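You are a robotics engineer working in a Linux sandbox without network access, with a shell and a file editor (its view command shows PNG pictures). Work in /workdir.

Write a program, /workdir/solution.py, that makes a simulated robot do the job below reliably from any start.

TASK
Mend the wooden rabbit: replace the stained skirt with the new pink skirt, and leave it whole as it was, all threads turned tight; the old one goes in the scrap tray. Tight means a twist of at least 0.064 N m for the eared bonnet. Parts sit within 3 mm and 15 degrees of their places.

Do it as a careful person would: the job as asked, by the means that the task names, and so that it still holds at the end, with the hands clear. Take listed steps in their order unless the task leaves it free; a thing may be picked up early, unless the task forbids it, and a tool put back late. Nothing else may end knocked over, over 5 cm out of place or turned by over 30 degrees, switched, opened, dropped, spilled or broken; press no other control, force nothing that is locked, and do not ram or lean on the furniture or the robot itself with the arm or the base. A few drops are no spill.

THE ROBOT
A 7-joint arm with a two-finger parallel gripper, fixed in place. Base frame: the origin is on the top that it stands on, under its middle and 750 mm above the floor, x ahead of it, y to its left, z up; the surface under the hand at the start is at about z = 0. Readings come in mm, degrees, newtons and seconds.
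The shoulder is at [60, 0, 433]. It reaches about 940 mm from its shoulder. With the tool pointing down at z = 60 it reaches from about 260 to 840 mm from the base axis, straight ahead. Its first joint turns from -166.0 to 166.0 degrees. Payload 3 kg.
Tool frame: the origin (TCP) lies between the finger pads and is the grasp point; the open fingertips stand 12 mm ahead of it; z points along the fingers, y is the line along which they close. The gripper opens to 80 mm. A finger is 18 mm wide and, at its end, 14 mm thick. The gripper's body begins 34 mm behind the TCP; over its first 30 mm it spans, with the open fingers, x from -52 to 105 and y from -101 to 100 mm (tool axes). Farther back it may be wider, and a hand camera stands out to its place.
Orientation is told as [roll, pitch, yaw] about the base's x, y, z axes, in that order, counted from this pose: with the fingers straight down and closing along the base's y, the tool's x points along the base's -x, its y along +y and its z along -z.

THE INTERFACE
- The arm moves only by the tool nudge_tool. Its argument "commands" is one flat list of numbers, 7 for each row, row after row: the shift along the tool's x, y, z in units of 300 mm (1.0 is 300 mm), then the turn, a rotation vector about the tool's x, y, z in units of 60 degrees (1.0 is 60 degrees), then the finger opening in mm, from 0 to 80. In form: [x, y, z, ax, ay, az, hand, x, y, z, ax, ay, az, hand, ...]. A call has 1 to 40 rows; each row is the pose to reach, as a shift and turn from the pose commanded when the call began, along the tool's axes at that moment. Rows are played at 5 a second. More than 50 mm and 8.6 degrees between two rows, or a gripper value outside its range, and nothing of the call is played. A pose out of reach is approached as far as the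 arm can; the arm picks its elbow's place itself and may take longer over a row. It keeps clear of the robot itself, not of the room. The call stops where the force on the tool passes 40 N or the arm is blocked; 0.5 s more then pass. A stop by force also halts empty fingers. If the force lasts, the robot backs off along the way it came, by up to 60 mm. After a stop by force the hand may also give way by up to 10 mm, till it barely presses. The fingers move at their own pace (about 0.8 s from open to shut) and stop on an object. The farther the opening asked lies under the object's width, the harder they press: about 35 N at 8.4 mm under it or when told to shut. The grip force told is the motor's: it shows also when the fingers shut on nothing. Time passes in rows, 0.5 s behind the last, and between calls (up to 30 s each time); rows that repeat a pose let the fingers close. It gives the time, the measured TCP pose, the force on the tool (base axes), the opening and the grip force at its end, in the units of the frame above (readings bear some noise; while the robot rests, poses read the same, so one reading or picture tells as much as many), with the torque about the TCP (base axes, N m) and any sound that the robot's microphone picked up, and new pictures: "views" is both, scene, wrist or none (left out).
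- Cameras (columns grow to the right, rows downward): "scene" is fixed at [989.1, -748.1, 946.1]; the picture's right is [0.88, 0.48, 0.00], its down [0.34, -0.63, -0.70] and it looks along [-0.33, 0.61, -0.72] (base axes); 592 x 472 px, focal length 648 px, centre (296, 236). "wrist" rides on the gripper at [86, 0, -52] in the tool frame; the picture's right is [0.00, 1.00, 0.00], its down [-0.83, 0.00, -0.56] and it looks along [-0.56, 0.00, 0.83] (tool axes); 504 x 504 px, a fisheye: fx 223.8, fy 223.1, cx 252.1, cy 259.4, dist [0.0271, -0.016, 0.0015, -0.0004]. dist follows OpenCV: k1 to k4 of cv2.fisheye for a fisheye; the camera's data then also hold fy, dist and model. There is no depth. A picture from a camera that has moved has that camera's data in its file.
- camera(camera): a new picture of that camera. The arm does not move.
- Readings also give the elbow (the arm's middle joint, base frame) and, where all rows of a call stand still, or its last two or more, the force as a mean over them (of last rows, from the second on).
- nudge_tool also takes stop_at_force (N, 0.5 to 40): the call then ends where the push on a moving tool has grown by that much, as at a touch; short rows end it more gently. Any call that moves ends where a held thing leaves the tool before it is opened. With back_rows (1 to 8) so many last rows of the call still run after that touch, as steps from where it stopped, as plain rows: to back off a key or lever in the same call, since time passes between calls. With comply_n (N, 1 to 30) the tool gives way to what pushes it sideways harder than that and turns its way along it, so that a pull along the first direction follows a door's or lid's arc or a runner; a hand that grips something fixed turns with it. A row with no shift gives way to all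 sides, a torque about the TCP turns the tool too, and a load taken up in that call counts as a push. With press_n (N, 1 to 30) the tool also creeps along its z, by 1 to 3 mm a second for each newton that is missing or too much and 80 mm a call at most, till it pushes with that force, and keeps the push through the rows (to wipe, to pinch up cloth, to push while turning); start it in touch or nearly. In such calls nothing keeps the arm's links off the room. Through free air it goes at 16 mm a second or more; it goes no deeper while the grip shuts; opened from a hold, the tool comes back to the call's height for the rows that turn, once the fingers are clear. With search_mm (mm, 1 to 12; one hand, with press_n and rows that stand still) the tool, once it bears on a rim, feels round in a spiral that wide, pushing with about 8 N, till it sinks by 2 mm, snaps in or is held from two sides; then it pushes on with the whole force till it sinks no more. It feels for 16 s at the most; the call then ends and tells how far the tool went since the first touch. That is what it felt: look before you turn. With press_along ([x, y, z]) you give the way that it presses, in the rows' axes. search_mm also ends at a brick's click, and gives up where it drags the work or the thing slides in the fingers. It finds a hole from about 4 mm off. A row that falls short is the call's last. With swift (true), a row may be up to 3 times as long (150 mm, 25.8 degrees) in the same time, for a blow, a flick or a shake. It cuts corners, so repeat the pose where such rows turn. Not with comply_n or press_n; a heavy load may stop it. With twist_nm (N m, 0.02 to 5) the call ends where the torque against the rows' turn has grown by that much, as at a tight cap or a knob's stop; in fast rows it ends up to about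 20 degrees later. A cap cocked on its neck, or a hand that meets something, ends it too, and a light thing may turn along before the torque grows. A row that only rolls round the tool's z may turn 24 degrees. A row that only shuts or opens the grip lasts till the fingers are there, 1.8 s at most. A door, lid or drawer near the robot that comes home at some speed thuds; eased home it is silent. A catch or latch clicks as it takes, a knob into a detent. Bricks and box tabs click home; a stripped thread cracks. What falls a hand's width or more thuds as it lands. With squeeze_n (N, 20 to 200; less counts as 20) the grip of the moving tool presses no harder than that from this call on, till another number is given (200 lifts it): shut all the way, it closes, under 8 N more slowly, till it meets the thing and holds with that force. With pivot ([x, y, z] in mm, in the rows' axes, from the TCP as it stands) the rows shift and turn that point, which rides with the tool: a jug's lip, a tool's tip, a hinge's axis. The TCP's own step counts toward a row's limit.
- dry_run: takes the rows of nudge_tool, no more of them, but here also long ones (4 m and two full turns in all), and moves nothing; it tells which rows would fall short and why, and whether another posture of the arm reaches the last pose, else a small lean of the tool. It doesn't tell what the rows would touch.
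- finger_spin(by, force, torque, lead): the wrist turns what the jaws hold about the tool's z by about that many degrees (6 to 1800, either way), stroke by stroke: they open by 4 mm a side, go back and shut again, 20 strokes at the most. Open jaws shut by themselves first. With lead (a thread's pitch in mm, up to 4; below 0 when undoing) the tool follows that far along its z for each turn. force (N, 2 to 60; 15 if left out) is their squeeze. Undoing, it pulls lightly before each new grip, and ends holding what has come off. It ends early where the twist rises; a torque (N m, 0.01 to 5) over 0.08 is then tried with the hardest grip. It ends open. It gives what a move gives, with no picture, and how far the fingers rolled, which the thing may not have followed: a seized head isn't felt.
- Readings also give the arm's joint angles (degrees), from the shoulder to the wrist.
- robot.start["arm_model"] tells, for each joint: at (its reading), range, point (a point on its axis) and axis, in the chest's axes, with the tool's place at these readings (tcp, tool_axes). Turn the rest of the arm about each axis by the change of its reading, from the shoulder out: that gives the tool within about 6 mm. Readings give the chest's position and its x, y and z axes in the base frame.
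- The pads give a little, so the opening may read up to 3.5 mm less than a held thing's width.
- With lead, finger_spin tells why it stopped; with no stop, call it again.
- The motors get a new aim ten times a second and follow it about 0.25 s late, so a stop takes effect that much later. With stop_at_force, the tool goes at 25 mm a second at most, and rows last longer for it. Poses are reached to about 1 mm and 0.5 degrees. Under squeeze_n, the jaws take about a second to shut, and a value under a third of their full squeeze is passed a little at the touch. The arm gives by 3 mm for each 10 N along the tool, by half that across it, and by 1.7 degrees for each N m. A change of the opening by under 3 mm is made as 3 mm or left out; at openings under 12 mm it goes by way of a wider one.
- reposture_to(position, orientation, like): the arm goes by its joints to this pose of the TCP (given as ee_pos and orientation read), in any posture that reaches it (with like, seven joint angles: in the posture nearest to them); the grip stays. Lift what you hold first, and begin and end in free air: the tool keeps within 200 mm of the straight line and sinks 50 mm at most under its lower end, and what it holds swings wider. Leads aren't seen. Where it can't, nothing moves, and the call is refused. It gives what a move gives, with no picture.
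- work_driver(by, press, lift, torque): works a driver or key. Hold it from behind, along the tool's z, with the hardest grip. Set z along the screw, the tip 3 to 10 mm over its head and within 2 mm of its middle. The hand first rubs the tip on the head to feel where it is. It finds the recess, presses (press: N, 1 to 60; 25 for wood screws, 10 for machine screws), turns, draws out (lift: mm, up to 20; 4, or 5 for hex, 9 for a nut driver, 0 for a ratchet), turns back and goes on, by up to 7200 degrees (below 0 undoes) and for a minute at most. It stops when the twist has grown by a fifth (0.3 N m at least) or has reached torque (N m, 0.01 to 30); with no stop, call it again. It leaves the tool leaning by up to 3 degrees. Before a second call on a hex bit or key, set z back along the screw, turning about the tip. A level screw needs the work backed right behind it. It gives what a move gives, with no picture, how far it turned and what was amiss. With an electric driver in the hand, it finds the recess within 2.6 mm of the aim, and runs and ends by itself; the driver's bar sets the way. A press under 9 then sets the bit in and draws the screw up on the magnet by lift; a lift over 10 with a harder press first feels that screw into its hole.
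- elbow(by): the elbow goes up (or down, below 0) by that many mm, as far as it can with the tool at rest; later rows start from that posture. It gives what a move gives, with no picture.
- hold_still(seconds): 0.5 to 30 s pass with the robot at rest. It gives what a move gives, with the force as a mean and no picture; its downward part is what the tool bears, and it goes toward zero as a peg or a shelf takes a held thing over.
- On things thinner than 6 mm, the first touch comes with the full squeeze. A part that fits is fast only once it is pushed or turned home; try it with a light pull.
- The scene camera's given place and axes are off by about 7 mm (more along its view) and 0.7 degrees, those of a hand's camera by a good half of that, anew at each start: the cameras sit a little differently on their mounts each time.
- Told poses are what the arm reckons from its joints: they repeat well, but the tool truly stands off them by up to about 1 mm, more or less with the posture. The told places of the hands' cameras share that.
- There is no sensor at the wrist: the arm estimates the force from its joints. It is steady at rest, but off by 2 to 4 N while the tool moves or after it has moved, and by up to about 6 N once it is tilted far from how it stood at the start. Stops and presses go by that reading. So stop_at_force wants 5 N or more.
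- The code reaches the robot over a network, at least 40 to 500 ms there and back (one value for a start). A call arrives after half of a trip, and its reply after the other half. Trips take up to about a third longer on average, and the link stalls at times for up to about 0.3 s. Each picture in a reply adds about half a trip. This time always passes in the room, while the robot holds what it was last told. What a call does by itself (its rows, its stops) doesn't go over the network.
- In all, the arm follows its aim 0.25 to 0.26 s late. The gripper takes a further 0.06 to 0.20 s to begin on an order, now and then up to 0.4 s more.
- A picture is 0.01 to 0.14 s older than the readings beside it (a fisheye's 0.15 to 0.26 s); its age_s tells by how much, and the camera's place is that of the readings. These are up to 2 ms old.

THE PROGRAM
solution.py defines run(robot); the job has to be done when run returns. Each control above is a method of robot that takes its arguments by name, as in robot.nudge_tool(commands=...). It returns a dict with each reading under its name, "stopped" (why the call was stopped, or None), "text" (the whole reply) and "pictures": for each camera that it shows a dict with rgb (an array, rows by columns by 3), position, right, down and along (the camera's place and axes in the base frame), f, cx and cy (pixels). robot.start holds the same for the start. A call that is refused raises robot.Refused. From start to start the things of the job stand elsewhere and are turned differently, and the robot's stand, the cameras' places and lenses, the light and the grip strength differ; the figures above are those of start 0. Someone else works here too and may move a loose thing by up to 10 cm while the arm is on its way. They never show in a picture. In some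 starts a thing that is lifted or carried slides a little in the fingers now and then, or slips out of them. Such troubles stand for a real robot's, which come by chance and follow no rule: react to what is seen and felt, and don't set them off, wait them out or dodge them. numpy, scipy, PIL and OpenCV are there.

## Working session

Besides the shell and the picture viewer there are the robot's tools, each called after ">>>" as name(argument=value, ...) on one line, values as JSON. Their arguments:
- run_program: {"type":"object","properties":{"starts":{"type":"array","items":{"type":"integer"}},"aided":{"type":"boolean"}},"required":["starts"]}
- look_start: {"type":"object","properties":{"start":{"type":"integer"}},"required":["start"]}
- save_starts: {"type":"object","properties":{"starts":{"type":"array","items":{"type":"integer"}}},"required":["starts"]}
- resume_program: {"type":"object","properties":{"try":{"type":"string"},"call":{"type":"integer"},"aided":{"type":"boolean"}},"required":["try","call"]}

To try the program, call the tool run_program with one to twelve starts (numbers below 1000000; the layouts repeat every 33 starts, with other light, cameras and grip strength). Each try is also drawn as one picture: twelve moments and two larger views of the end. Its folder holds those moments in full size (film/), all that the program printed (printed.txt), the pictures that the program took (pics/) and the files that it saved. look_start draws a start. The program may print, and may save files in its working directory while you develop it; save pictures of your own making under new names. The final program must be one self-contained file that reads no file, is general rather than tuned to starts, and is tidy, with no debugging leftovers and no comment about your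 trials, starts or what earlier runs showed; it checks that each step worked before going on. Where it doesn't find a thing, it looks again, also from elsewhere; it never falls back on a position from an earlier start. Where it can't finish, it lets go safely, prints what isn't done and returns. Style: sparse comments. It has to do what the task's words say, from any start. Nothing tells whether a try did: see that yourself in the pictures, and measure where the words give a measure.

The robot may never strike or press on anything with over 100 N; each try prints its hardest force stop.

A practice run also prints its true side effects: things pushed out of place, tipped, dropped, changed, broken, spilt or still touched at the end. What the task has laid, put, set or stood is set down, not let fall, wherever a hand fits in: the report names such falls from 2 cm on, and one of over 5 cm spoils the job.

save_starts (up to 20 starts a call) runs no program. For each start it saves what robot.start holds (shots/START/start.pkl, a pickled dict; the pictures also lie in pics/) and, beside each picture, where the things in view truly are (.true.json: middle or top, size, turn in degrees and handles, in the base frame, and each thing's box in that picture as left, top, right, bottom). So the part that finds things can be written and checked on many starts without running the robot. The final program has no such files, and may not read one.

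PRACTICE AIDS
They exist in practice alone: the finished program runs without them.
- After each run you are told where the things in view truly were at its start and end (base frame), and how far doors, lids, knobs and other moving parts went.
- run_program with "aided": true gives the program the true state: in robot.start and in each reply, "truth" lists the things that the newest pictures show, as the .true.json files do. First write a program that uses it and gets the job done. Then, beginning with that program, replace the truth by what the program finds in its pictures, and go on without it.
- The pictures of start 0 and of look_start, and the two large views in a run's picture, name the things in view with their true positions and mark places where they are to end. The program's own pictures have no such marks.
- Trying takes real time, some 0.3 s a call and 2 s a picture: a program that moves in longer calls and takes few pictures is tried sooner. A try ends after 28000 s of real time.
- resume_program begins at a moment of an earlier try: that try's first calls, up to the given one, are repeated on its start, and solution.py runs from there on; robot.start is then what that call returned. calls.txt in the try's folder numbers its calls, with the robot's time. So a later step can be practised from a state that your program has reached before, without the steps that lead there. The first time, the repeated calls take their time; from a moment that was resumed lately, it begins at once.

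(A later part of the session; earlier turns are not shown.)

View /workdir/view/scene_0.png

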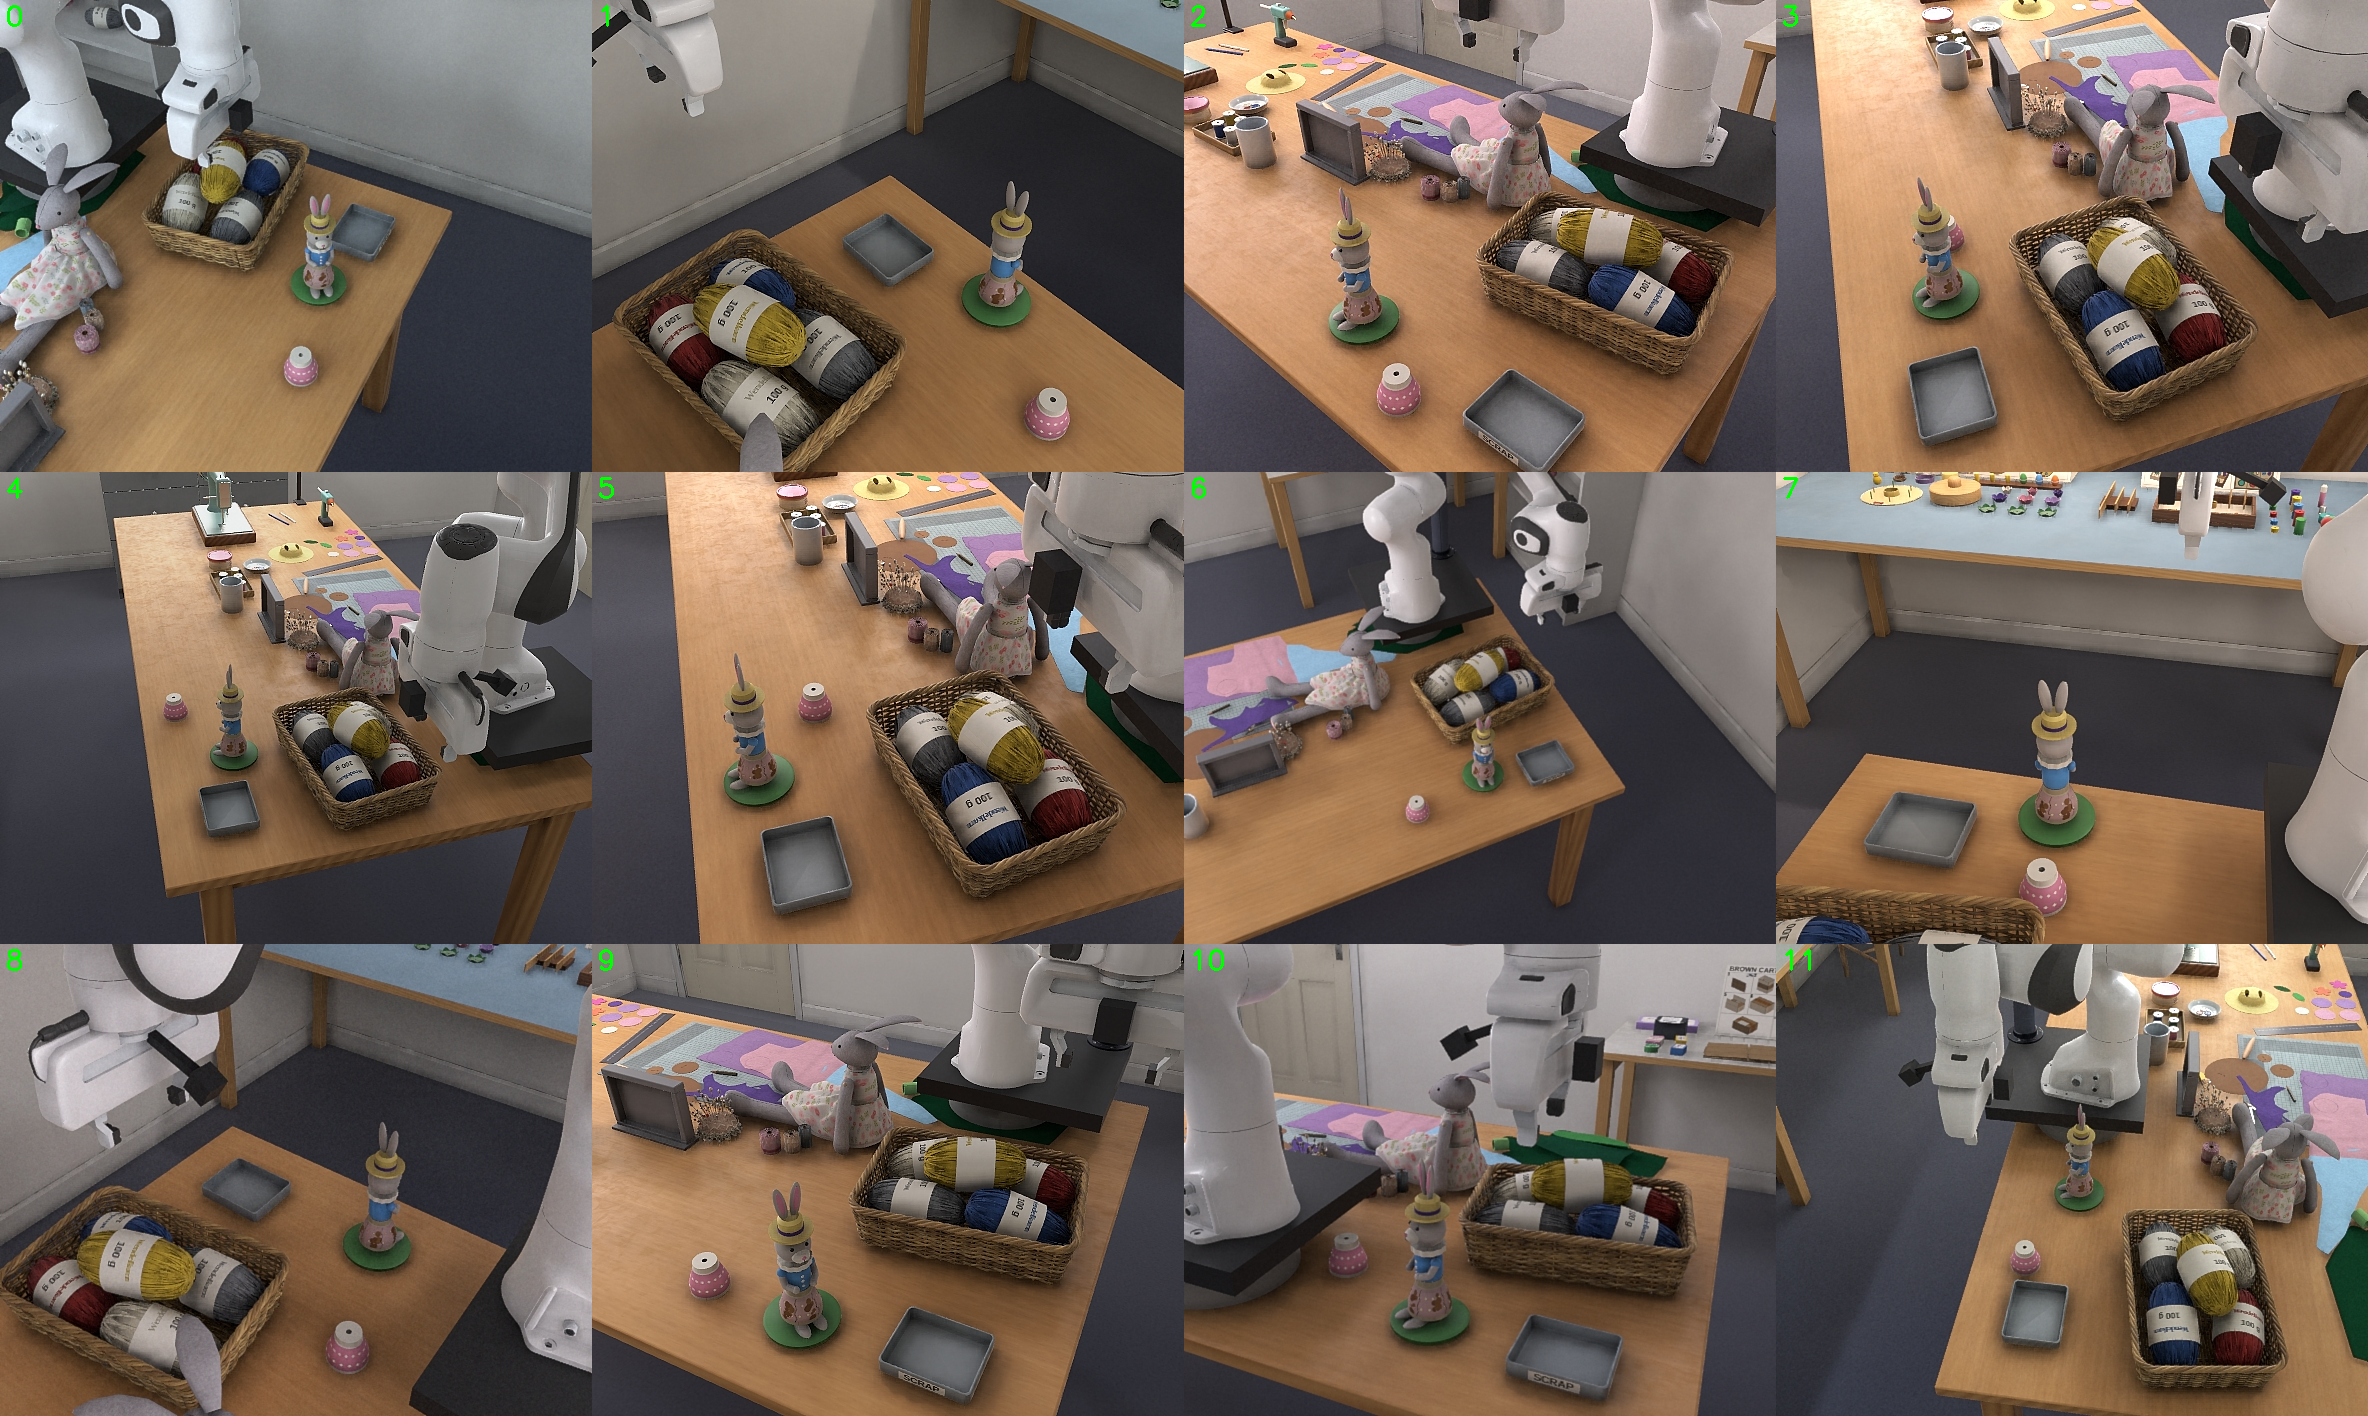

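View /workdir/view/wrist_0.png

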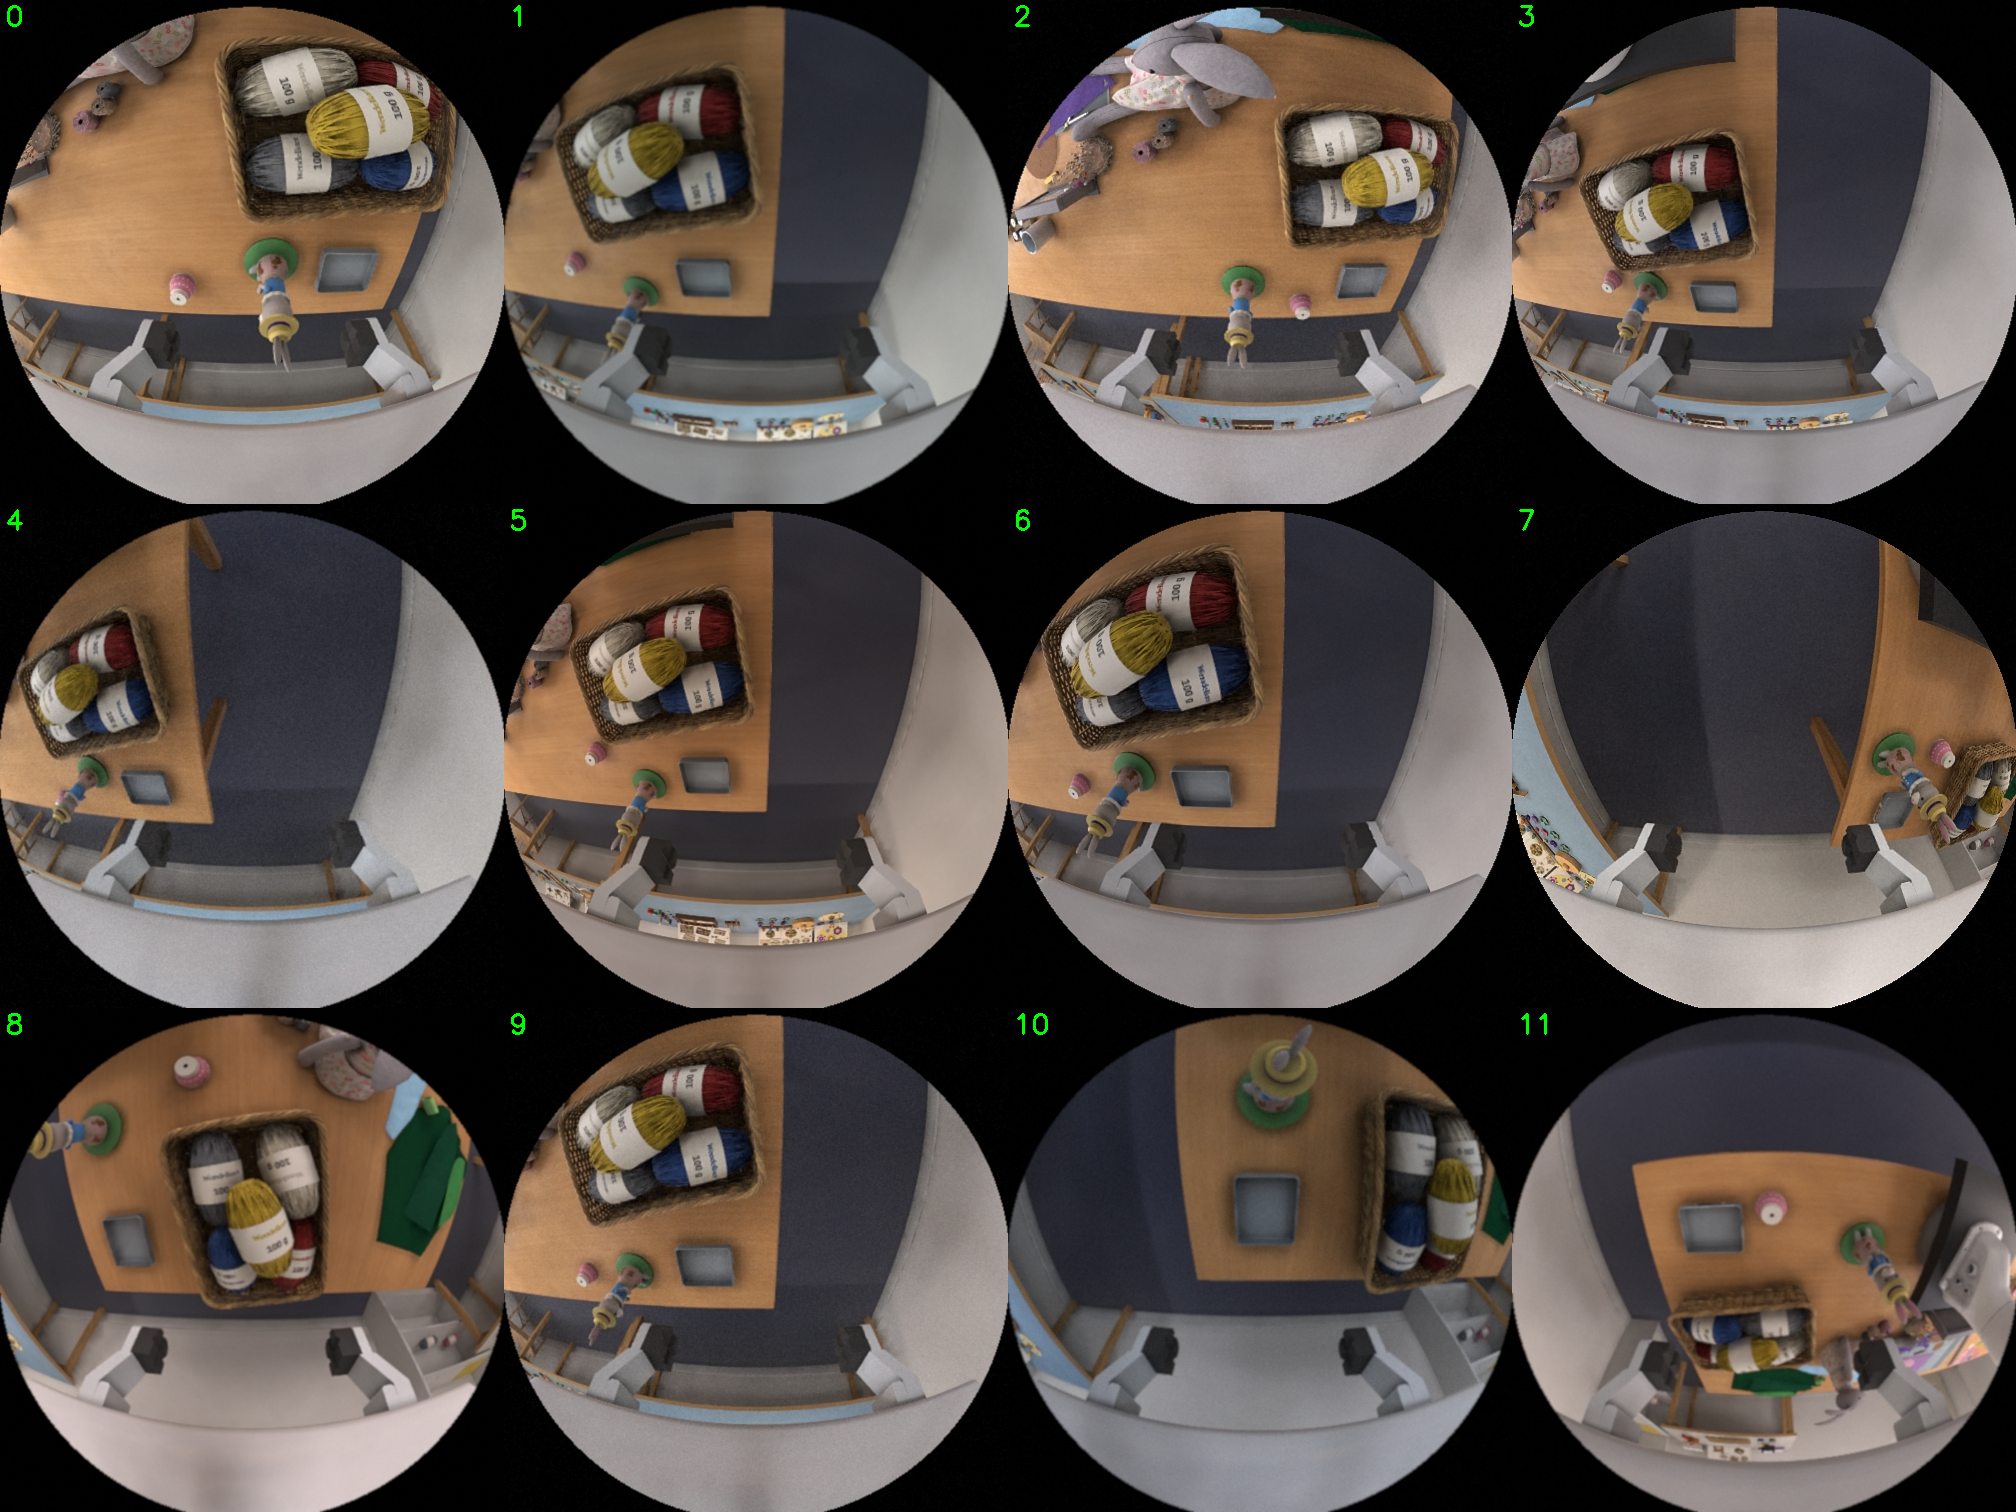

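```bash
cd /workdir; cat > dev/summ.py <<'E'
import pickle,json,numpy as np
for s in range(33):
    d=pickle.load(open(f'shots/{s}/start.pkl','rb'))
    T={}
    for c in ['scene','wrist']:
        for t in json.load(open(f'shots/{s}/pics/000_{c}.true.json'))['things']:
            T.setdefault(t['name'],t)
    def f(k):
        if k not in T: return 'MISSING'
        t=T[k]; c=t.get('centre',t.get('top')); return '(%d,%d r%d y%d)'%(c[0],c[1],np.hypot(c[0],c[1]),t['yaw'])
    print(s,'ee',[int(v) for v in d['ee_pos']],'stand',f('rabbit stand'),'pink',f('pink skirt'),'tray',f('scrap tray'),'basket',f('wicker basket'), 'bonnet',T['eared bonnet']['yaw']-T['rabbit stand']['yaw'],T['eared bonnet']['foot_top_z'], 'J',[int(v) for v in d['joint angles']])
E
python3 dev/summ.py
```

```text
0 ee [481, -63, 302] stand (641,-31 r641 y39) pink (700,-213 r731 y13) tray (660,125 r671 y90) basket (390,70 r396 y-82) bonnet 0.0 [161.0, 227.0] J [16, -9, -25, 150, -6, 38, -3]
1 ee [422, 238, 346] stand (719,-58 r721 y89) pink (619,-234 r661 y96) tray (660,125 r671 y90) basket (390,70 r396 y-82) bonnet 0.0 [161.0, 227.0] J [31, -12, 2, 146, 0, 46, 32]
2 ee [412, -130, 358] stand (666,-167 r686 y70) pink (732,-22 r732 y62) tray (660,125 r671 y90) basket MISSING bonnet 0.0 [161.0, 227.0] J [-17, -24, -3, 155, -1, 49, -18]
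3 ee [338, 262, 377] stand (633,-61 r635 y106) pink (608,-181 r634 y-51) tray (660,125 r671 y90) basket (390,70 r396 y-82) bonnet 0.0 [161.0, 227.0] J [40, -25, 3, 152, 1, 52, 42]
4 ee [400, 390, 349] stand (617,-38 r618 y68) pink (721,-221 r754 y-18) tray (660,125 r671 y90) basket MISSING bonnet 0.0 [161.0, 227.0] J [48, 0, 0, 130, 0, 48, 49]
5 ee [415, 250, 395] stand (697,-44 r698 y92) pink (585,-176 r610 y-127) tray (660,125 r671 y90) basket (390,70 r396 y-82) bonnet 0.0 [161.0, 227.0] J [42, -17, -7, 142, -2, 54, 37]
6 ee [454, 245, 302] stand (627,-32 r627 y82) pink (664,-219 r699 y-88) tray (660,125 r671 y90) basket (390,70 r396 y-82) bonnet 0.0 [161.0, 227.0] J [29, -2, 2, 143, 0, 39, 31]
7 ee [273, -343, 306] stand (408,-72 r414 y8) pink (395,54 r398 y-40) tray (575,-10 r575 y0) basket MISSING bonnet 0.0 [161.0, 227.0] J [-58, -12, 0, 153, 0, 39, -58]
8 ee [464, 254, 349] stand (332,-31 r333 y-16) pink (261,160 r306 y66) tray (575,-10 r575 y0) basket (520,260 r581 y-172) bonnet 0.0 [161.0, 227.0] J [28, -5, 4, 138, 0, 47, 31]
9 ee [478, 236, 351] stand (679,-62 r681 y149) pink (682,-215 r715 y62) tray (660,125 r671 y90) basket (390,70 r396 y-82) bonnet 0.0 [161.0, 227.0] J [26, -5, 3, 137, 0, 47, 29]
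10 ee [485, -20, 307] stand (342,-2 r342 y-36) pink (172,69 r185 y-104) tray (525,-10 r525 y0) basket (470,260 r537 y-172) bonnet 0.0 [161.0, 227.0] J [4, -9, -7, 150, -2, 39, -1]
11 ee [-105, -473, 360] stand (28,-265 r266 y-68) pink (-50,-462 r464 y9) tray (-10,-575 r575 y-90) basket MISSING bonnet 0.0 [161.0, 227.0] J [-109, -2, 0, 132, 0, 49, -109]
12 ee [359, -331, 336] stand (716,-28 r716 y85) pink (596,-4 r596 y35) tray (660,125 r671 y90) basket MISSING bonnet 0.0 [161.0, 227.0] J [-47, -9, 0, 144, 0, 44, -47]
13 ee [392, 142, 368] stand (405,10 r405 y-39) pink (216,-70 r227 y156) tray (575,-10 r575 y0) basket (520,260 r581 y-172) bonnet 0.0 [161.0, 227.0] J [22, -28, 1, 156, 0, 51, 22]
14 ee [421, 240, 400] stand (701,-180 r723 y71) pink (654,-34 r654 y14) tray (660,125 r671 y90) basket (390,70 r396 y-82) bonnet 0.0 [161.0, 227.0] J [32, -17, 1, 142, 0, 55, 33]
15 ee [383, 173, 390] stand (269,188 r328 y52) pink (146,225 r268 y-22) tray (343,329 r475 y45) basket MISSING bonnet 0.0 [161.0, 227.0] J [25, -29, 2, 154, 1, 55, 27]
16 ee [487, -95, 380] stand (434,36 r435 y9) pink (305,18 r305 y142) tray (575,-10 r575 y0) basket MISSING bonnet 0.0 [161.0, 227.0] J [-6, -15, -6, 143, -2, 52, -10]
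17 ee [424, 40, 387] stand (657,-56 r659 y29) pink (570,-184 r598 y13) tray (660,125 r671 y90) basket (390,70 r396 y-82) bonnet 0.0 [161.0, 227.0] J [10, -29, -4, 154, -2, 54, 8]
18 ee [324, -287, 404] stand (401,31 r402 y14) pink (284,27 r285 y-55) tray (575,-10 r575 y0) basket MISSING bonnet 0.0 [161.0, 227.0] J [-47, -26, 0, 149, 0, 56, -47]
19 ee [453, 21, 344] stand (672,-12 r672 y98) pink (653,-221 r689 y-164) tray (660,125 r671 y90) basket (390,70 r396 y-82) bonnet 0.0 [161.0, 227.0] J [1, -19, 1, 153, 0, 46, 2]
20 ee [414, -290, 339] stand (635,-21 r635 y110) pink (607,-201 r639 y37) tray (660,125 r671 y90) basket MISSING bonnet 0.0 [161.0, 227.0] J [-39, -7, 0, 142, 0, 45, -39]
21 ee [432, -334, 338] stand (647,-124 r658 y141) pink (583,-266 r640 y94) tray (660,125 r671 y90) basket MISSING bonnet 0.0 [161.0, 227.0] J [-40, 0, -1, 134, 0, 46, -41]
22 ee [420, 241, 342] stand (666,-183 r690 y96) pink (734,-20 r734 y-17) tray (660,125 r671 y90) basket (390,70 r396 y-82) bonnet 0.0 [161.0, 227.0] J [31, -12, 1, 146, 0, 45, 33]
23 ee [437, 146, 375] stand (642,-32 r642 y65) pink (479,-175 r509 y-80) tray (660,125 r671 y90) basket (390,70 r396 y-82) bonnet 0.0 [161.0, 227.0] J [19, -20, 1, 149, 0, 51, 20]
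24 ee [434, 62, 360] stand (695,-29 r695 y63) pink (647,-194 r675 y-170) tray (660,125 r671 y90) basket (390,70 r396 y-82) bonnet 0.0 [161.0, 227.0] J [8, -24, 1, 154, 0, 49, 9]
25 ee [403, -269, 357] stand (715,-108 r723 y69) pink (539,-170 r565 y-39) tray (660,125 r671 y90) basket MISSING bonnet 0.0 [161.0, 227.0] J [13, -20, -50, 144, -21, 50, -22]
26 ee [340, -345, 311] stand (659,-102 r666 y97) pink (630,-285 r691 y110) tray (660,125 r671 y90) basket MISSING bonnet 0.0 [161.0, 227.0] J [-49, -6, -1, 146, 0, 40, -50]
27 ee [480, -68, 353] stand (668,-120 r678 y128) pink (536,-194 r570 y79) tray (660,125 r671 y90) basket (390,70 r396 y-82) bonnet 0.0 [161.0, 227.0] J [-2, -14, -7, 147, -2, 47, -7]
28 ee [482, 53, 347] stand (649,-26 r649 y88) pink (492,-177 r522 y23) tray (660,125 r671 y90) basket (390,70 r396 y-82) bonnet 0.0 [161.0, 227.0] J [5, -14, 2, 147, 0, 46, 6]
29 ee [433, -218, 370] stand (667,-26 r667 y107) pink (690,-155 r707 y-136) tray (660,125 r671 y90) basket MISSING bonnet 0.0 [161.0, 227.0] J [8, -19, -38, 144, -15, 51, -18]
30 ee [343, -415, 358] stand (298,-76 r307 y-10) pink (271,37 r273 y-109) tray (525,-10 r525 y0) basket MISSING bonnet 0.0 [161.0, 227.0] J [-54, -2, -1, 132, 0, 49, -55]
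31 ee [377, -231, 393] stand (731,-128 r742 y60) pink (707,-4 r707 y-106) tray (660,125 r671 y90) basket MISSING bonnet 0.0 [161.0, 227.0] J [-15, -26, -20, 149, -10, 55, -27]
32 ee [528, -48, 382] stand (709,-57 r711 y112) pink (603,-171 r626 y-179) tray (660,125 r671 y90) basket (390,70 r396 y-82) bonnet 0.0 [161.0, 227.0] J [-3, -9, -2, 137, 0, 52, -5]
```

View /workdir/view/scene_1.png

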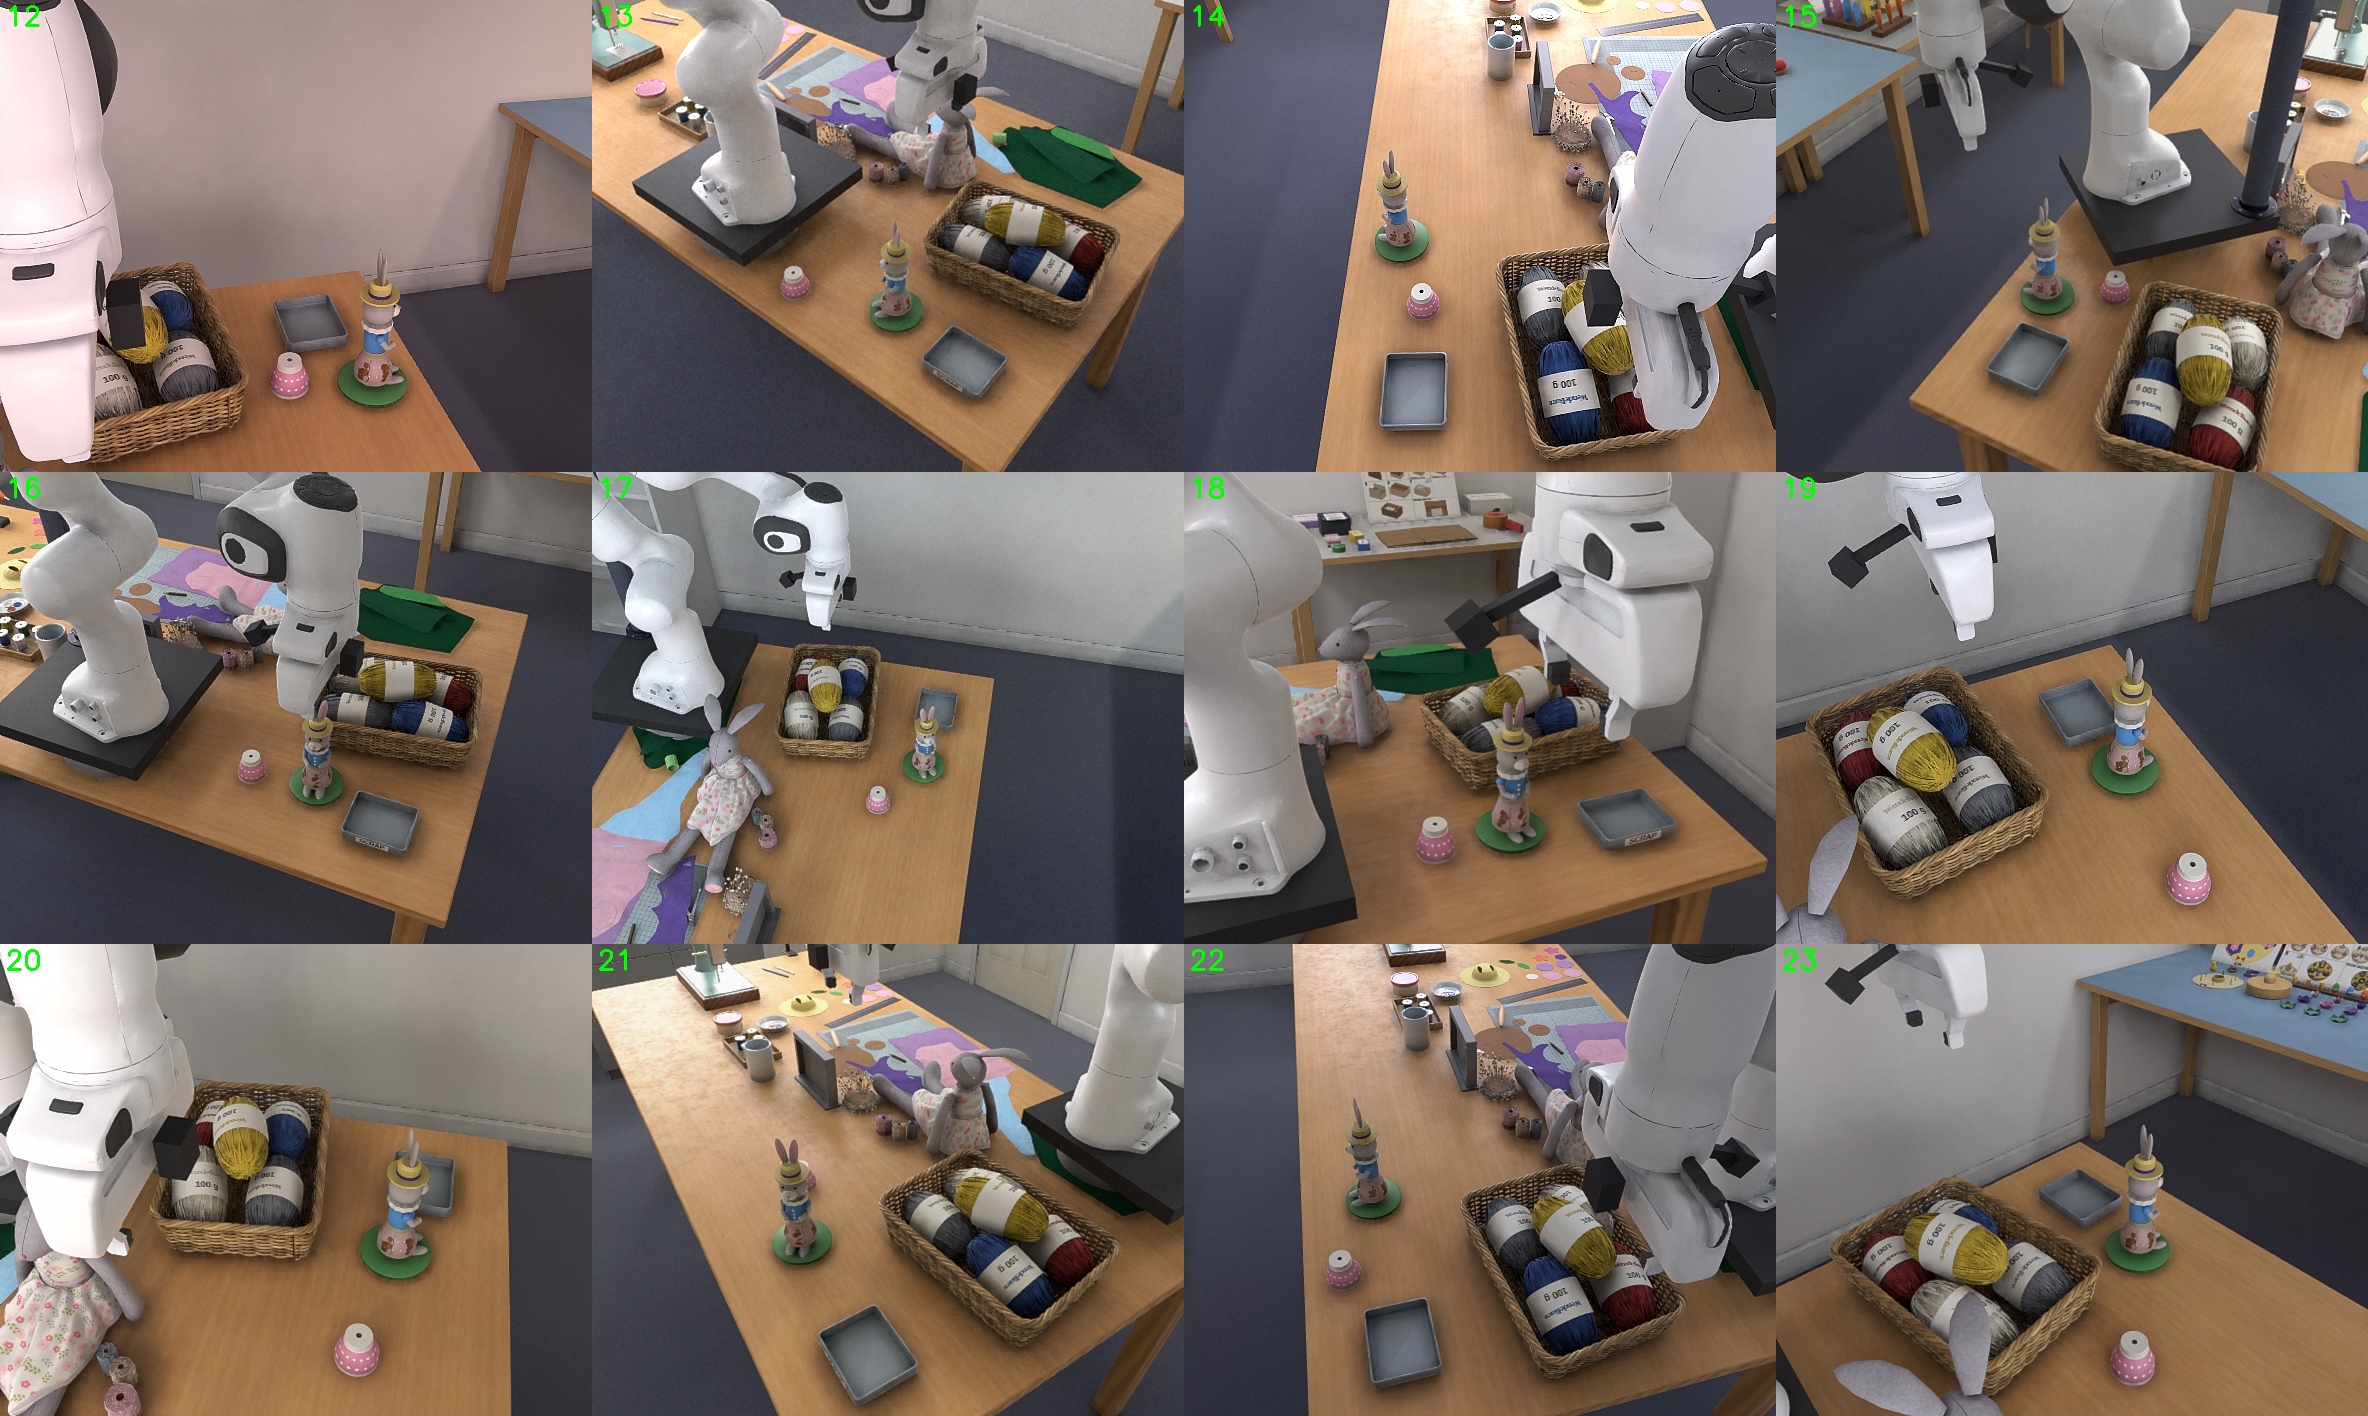

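View /workdir/view/scene_2.png

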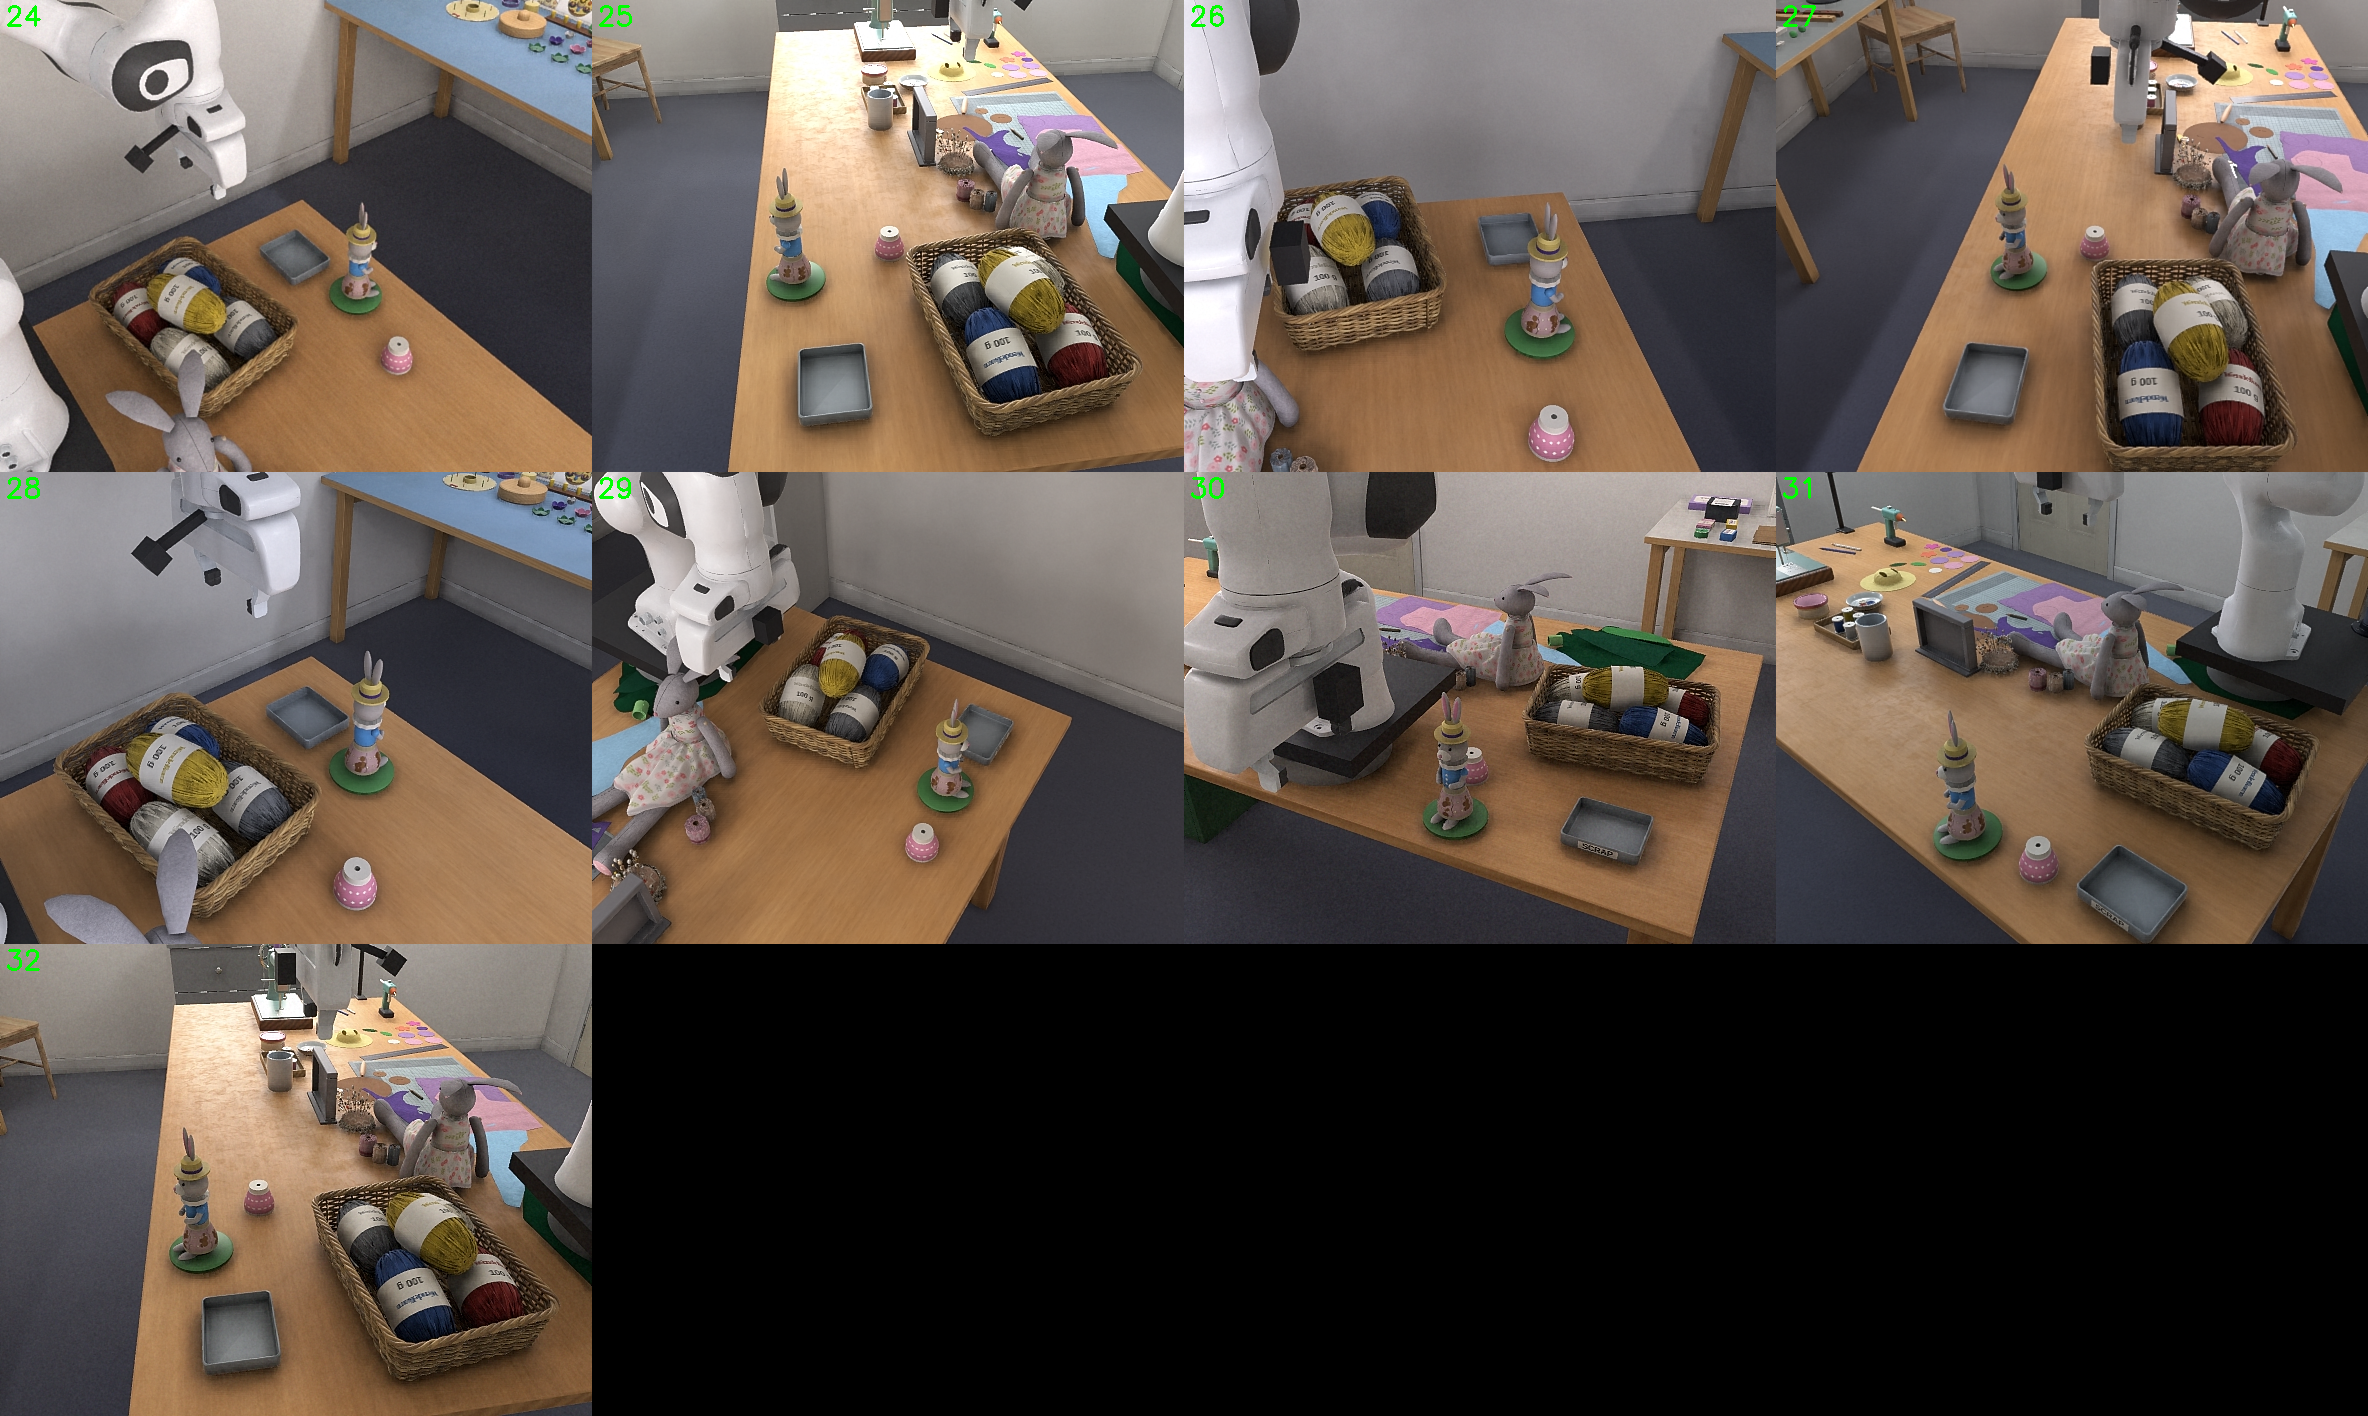

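```bash
cd /workdir; cat > dev/base0.py <<'E'
import numpy as np, pickle, time
from scipy.spatial.transform import Rotation as Rot
DOWN=np.diag([-1.,1,-1])
def unit(v): v=np.asarray(v,float); return v/np.linalg.norm(v)
def rv(v): return Rot.from_rotvec(v).as_matrix()
def rot_of(o): return Rot.from_euler('xyz',o,degrees=True).as_matrix()@DOWN
def euler_of(R): return Rot.from_matrix(R@DOWN).as_euler('xyz',degrees=True)
def aim(heading,dip):
    h,d=np.radians([heading,dip])
    u=np.array([np.cos(h),np.sin(h),0]); w=np.array([0,0,1.])
    z=u*np.cos(d)-w*np.sin(d); x=u*np.sin(d)+w*np.cos(d)
    return np.column_stack([x,np.cross(z,x),z])
class Kin:
    def __init__(s,start):
        m=start['arm_model']; C=np.array(start['chest axes']).T; o=np.array(start['chest position'])
        s.at=np.array(m['at']); s.lim=np.array(m['range'])
        s.P=np.array(m['point'])@C.T+o; A=np.array(m['axis'])@C.T; s.A=A/np.linalg.norm(A,axis=1)[:,None]
        s.p=C@m['tcp']+o; s.R=C@np.array(m['tool_axes']).T
    def fk(s,q):
        R=np.eye(3); t=np.zeros(3); P=[];A=[]
        for i in range(7):
            P.append(R@s.P[i]+t); A.append(R@s.A[i])
            Q=rv(s.A[i]*np.radians(q[i]-s.at[i])); t=t+R@(s.P[i]-Q@s.P[i]); R=R@Q
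        return R@s.p+t,R@s.R,np.array(P),np.array(A)
    def ik(s,p,R,q,n=100):
        q=np.array(q,float); mid=s.lim.mean(1); half=(s.lim[:,1]-s.lim[:,0])/2
        for k in range(n):
            pp,RR,P,A=s.fk(q)
            e=np.r_[(p-pp)/300,Rot.from_matrix(R@RR.T).as_rotvec()]
            J=np.vstack([np.cross(A,pp-P).T/300,A.T])
            Ji=J.T@np.linalg.inv(J@J.T+1e-3*np.eye(6))
            g=-((q-mid)/half)**3*0.3*(k<n-15)
            d=Ji@e+(np.eye(7)-Ji@J)@g
            d*=min(1,0.3/max(abs(d).max(),1e-9))
            q=np.clip(q+np.degrees(d),s.lim[:,0],s.lim[:,1])
        return q,np.linalg.norm(e)*300,(half-abs(q-mid)).min()
class Arm:
    def __init__(s,robot):
        s.r=robot; s.grip=80; s.shots=[]; s.take(robot.start); s.grip=min(80,s.last['width']+0.1) if s.last['finger_force']<1 else 0
    def take(s,r,tag=None):
        s.last=r; s.p=np.array(r['ee_pos'],float); s.R=rot_of(r['orientation']); s.q=np.array(r['joint angles'])
        if r.get('pictures'):
            s.shots.append(dict(p=s.p,R=s.R,q=s.q,width=r['width'],pictures=r['pictures'],truth=r.get('truth')))
        if tag: print('##',tag,'|',' ; '.join(l for l in r['text'].split('\n') if not l.startswith(('chest','elbow','truth'))) [:700])
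        return r
    def move(s,p=None,R=None,grip=None,step=40,turn=7,hold=1,tag=None,**kw):
        p=s.p if p is None else np.array(p,float); R=s.R if R is None else R
        if grip is not None: s.grip=grip
        d=s.R.T@(p-s.p); w=Rot.from_matrix(s.R.T@R).as_rotvec(degrees=True)
        n=int(max(1,np.ceil(np.linalg.norm(d)/step),np.ceil(np.linalg.norm(w)/turn)))
        if n+hold>40:
            s.move(s.p+(p-s.p)/2,s.R@rv(np.radians(w/2)),step=step,turn=turn,hold=0)
            return s.move(p,R,None,step,turn,hold,tag,**kw)
        rows=[list(d*min(1,i/n)/300)+list(w*min(1,i/n)/60)+[s.grip] for i in range(1,n+1+hold)]
        return s.take(s.r.nudge_tool(commands=[float(v) for r in rows for v in r],**kw),tag)
    def look(s,c='wrist'):
        r=s.r.camera(camera=c)
        s.shots.append(dict(p=s.p,R=s.R,q=s.q,width=s.last['width'],pictures=r['pictures'],truth=r.get('truth')))
        return r
    def posture(s,p,R,like=None,tag=None):
        kw={} if like is None else dict(like=[float(v) for v in like])
        return s.take(s.r.reposture_to(position=[float(v) for v in p],orientation=[float(v) for v in euler_of(R)],**kw),tag)
    def save(s,n='shots.pkl'): pickle.dump(s.shots,open(n,'wb'))
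def truth(r,name):
    T=r['truth']
    if isinstance(T,dict): T=T.get('things',T)
    for t in T:
        if t['name']==name: return t
E
python3 - <<'E'
import sys; sys.path.insert(0,'/workdir/dev')
from base0 import *
d=pickle.load(open('/workdir/shots/0/start.pkl','rb')); K=Kin(d)
for s in [1,4,11,25]:
    e=pickle.load(open(f'/workdir/shots/{s}/start.pkl','rb'))
    p,R,P,A=K.fk(e['joint angles']); print(p-e['ee_pos'],euler_of(R))
p,R,P,A=K.fk(np.zeros(7)); print(P.round(1),A.round(3),p,R.round(3))
np.random.seed(0)
for h in [0,30,60,90,120,150,180,-150,-120,-90,-60,-30]:
    out=[]
    for k in range(12):
        q,e,m=K.ik(np.array([641,-31,66.]),aim(h,20),np.random.uniform(K.lim[:,0],K.lim[:,1])*0.7)
        if e<1: out.append((round(m),q.round().astype(int).tolist()))
    print(h,sorted(out,reverse=True)[:3])
E
```

```text
[-0.30258883 -0.06242353  0.02219054] [-0.00174481 -0.0034126   0.02544356]
[-0.26845778  0.43200975  0.09713451] [ 0.00757559 -0.00300137 -0.01139551]
[ 0.13168093 -0.06413623 -0.24513916] [ 0.08461033 -0.03785858 -0.01117748]
[-0.36080466  0.16422874 -0.3464048 ] [-0.22331255  0.07053972 -0.00925005]
[[  60.    -0.   433. ]
 [  60.    -0.   433. ]
 [  60.    -0.   749. ]
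 [ 142.5   -0.   749. ]
 [  59.9   -0.  1133. ]
 [  59.9   -0.  1133. ]
 [ -28.1   -0.  1240. ]] [[ 0.  0.  1.]
 [ 0.  1.  0.]
 [-0. -0.  1.]
 [ 0.  1.  0.]
 [-0. -0.  1.]
 [ 0.  1. -0.]
 [-0.  0.  1.]] [-2.80966042e+01  5.63553741e-03  1.33998318e+03] [[ 1.  0. -0.]
 [-0.  1.  0.]
 [ 0. -0.  1.]]
0 []
30 [(41, [-46, 56, 31, 118, 123, 44, -6]), (41, [-46, 56, 30, 118, 123, 44, -6]), (40, [-45, 56, 30, 118, 124, 44, -6])]
60 [(42, [-40, 57, 22, 109, 81, 53, 20]), (14, [-150, -75, 130, 112, 131, 106, 32])]
90 [(37, [-21, 62, 0, 89, 63, 82, 27]), (17, [117, -82, -130, 93, 7, 59, 54]), (5, [-159, -84, 125, 88, 111, 120, 26])]
120 [(21, [-17, 78, 0, 57, 41, 105, 30]), (21, [-18, 78, 0, 57, 41, 105, 30]), (21, [-19, 78, 2, 57, 39, 104, 30])]
150 []
180 []
-150 []
-120 [(25, [17, 74, -7, 65, -39, 97, -32]), (25, [16, 74, -6, 65, -40, 97, -32]), (25, [15, 74, -4, 65, -41, 98, -31])]
-90 [(39, [21, 60, -8, 94, -62, 73, -28]), (38, [27, 61, -15, 95, -57, 70, -30]), (38, [25, 61, -13, 94, -59, 71, -29])]
-60 [(42, [37, 57, -27, 111, -87, 47, -16]), (42, [36, 57, -25, 111, -87, 48, -16]), (42, [36, 57, -25, 111, -88, 48, -16])]
-30 [(31, [38, 55, -29, 119, -133, 46, 10]), (31, [38, 55, -29, 119, -133, 46, 10]), (30, [37, 55, -28, 119, -134, 47, 10])]
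```

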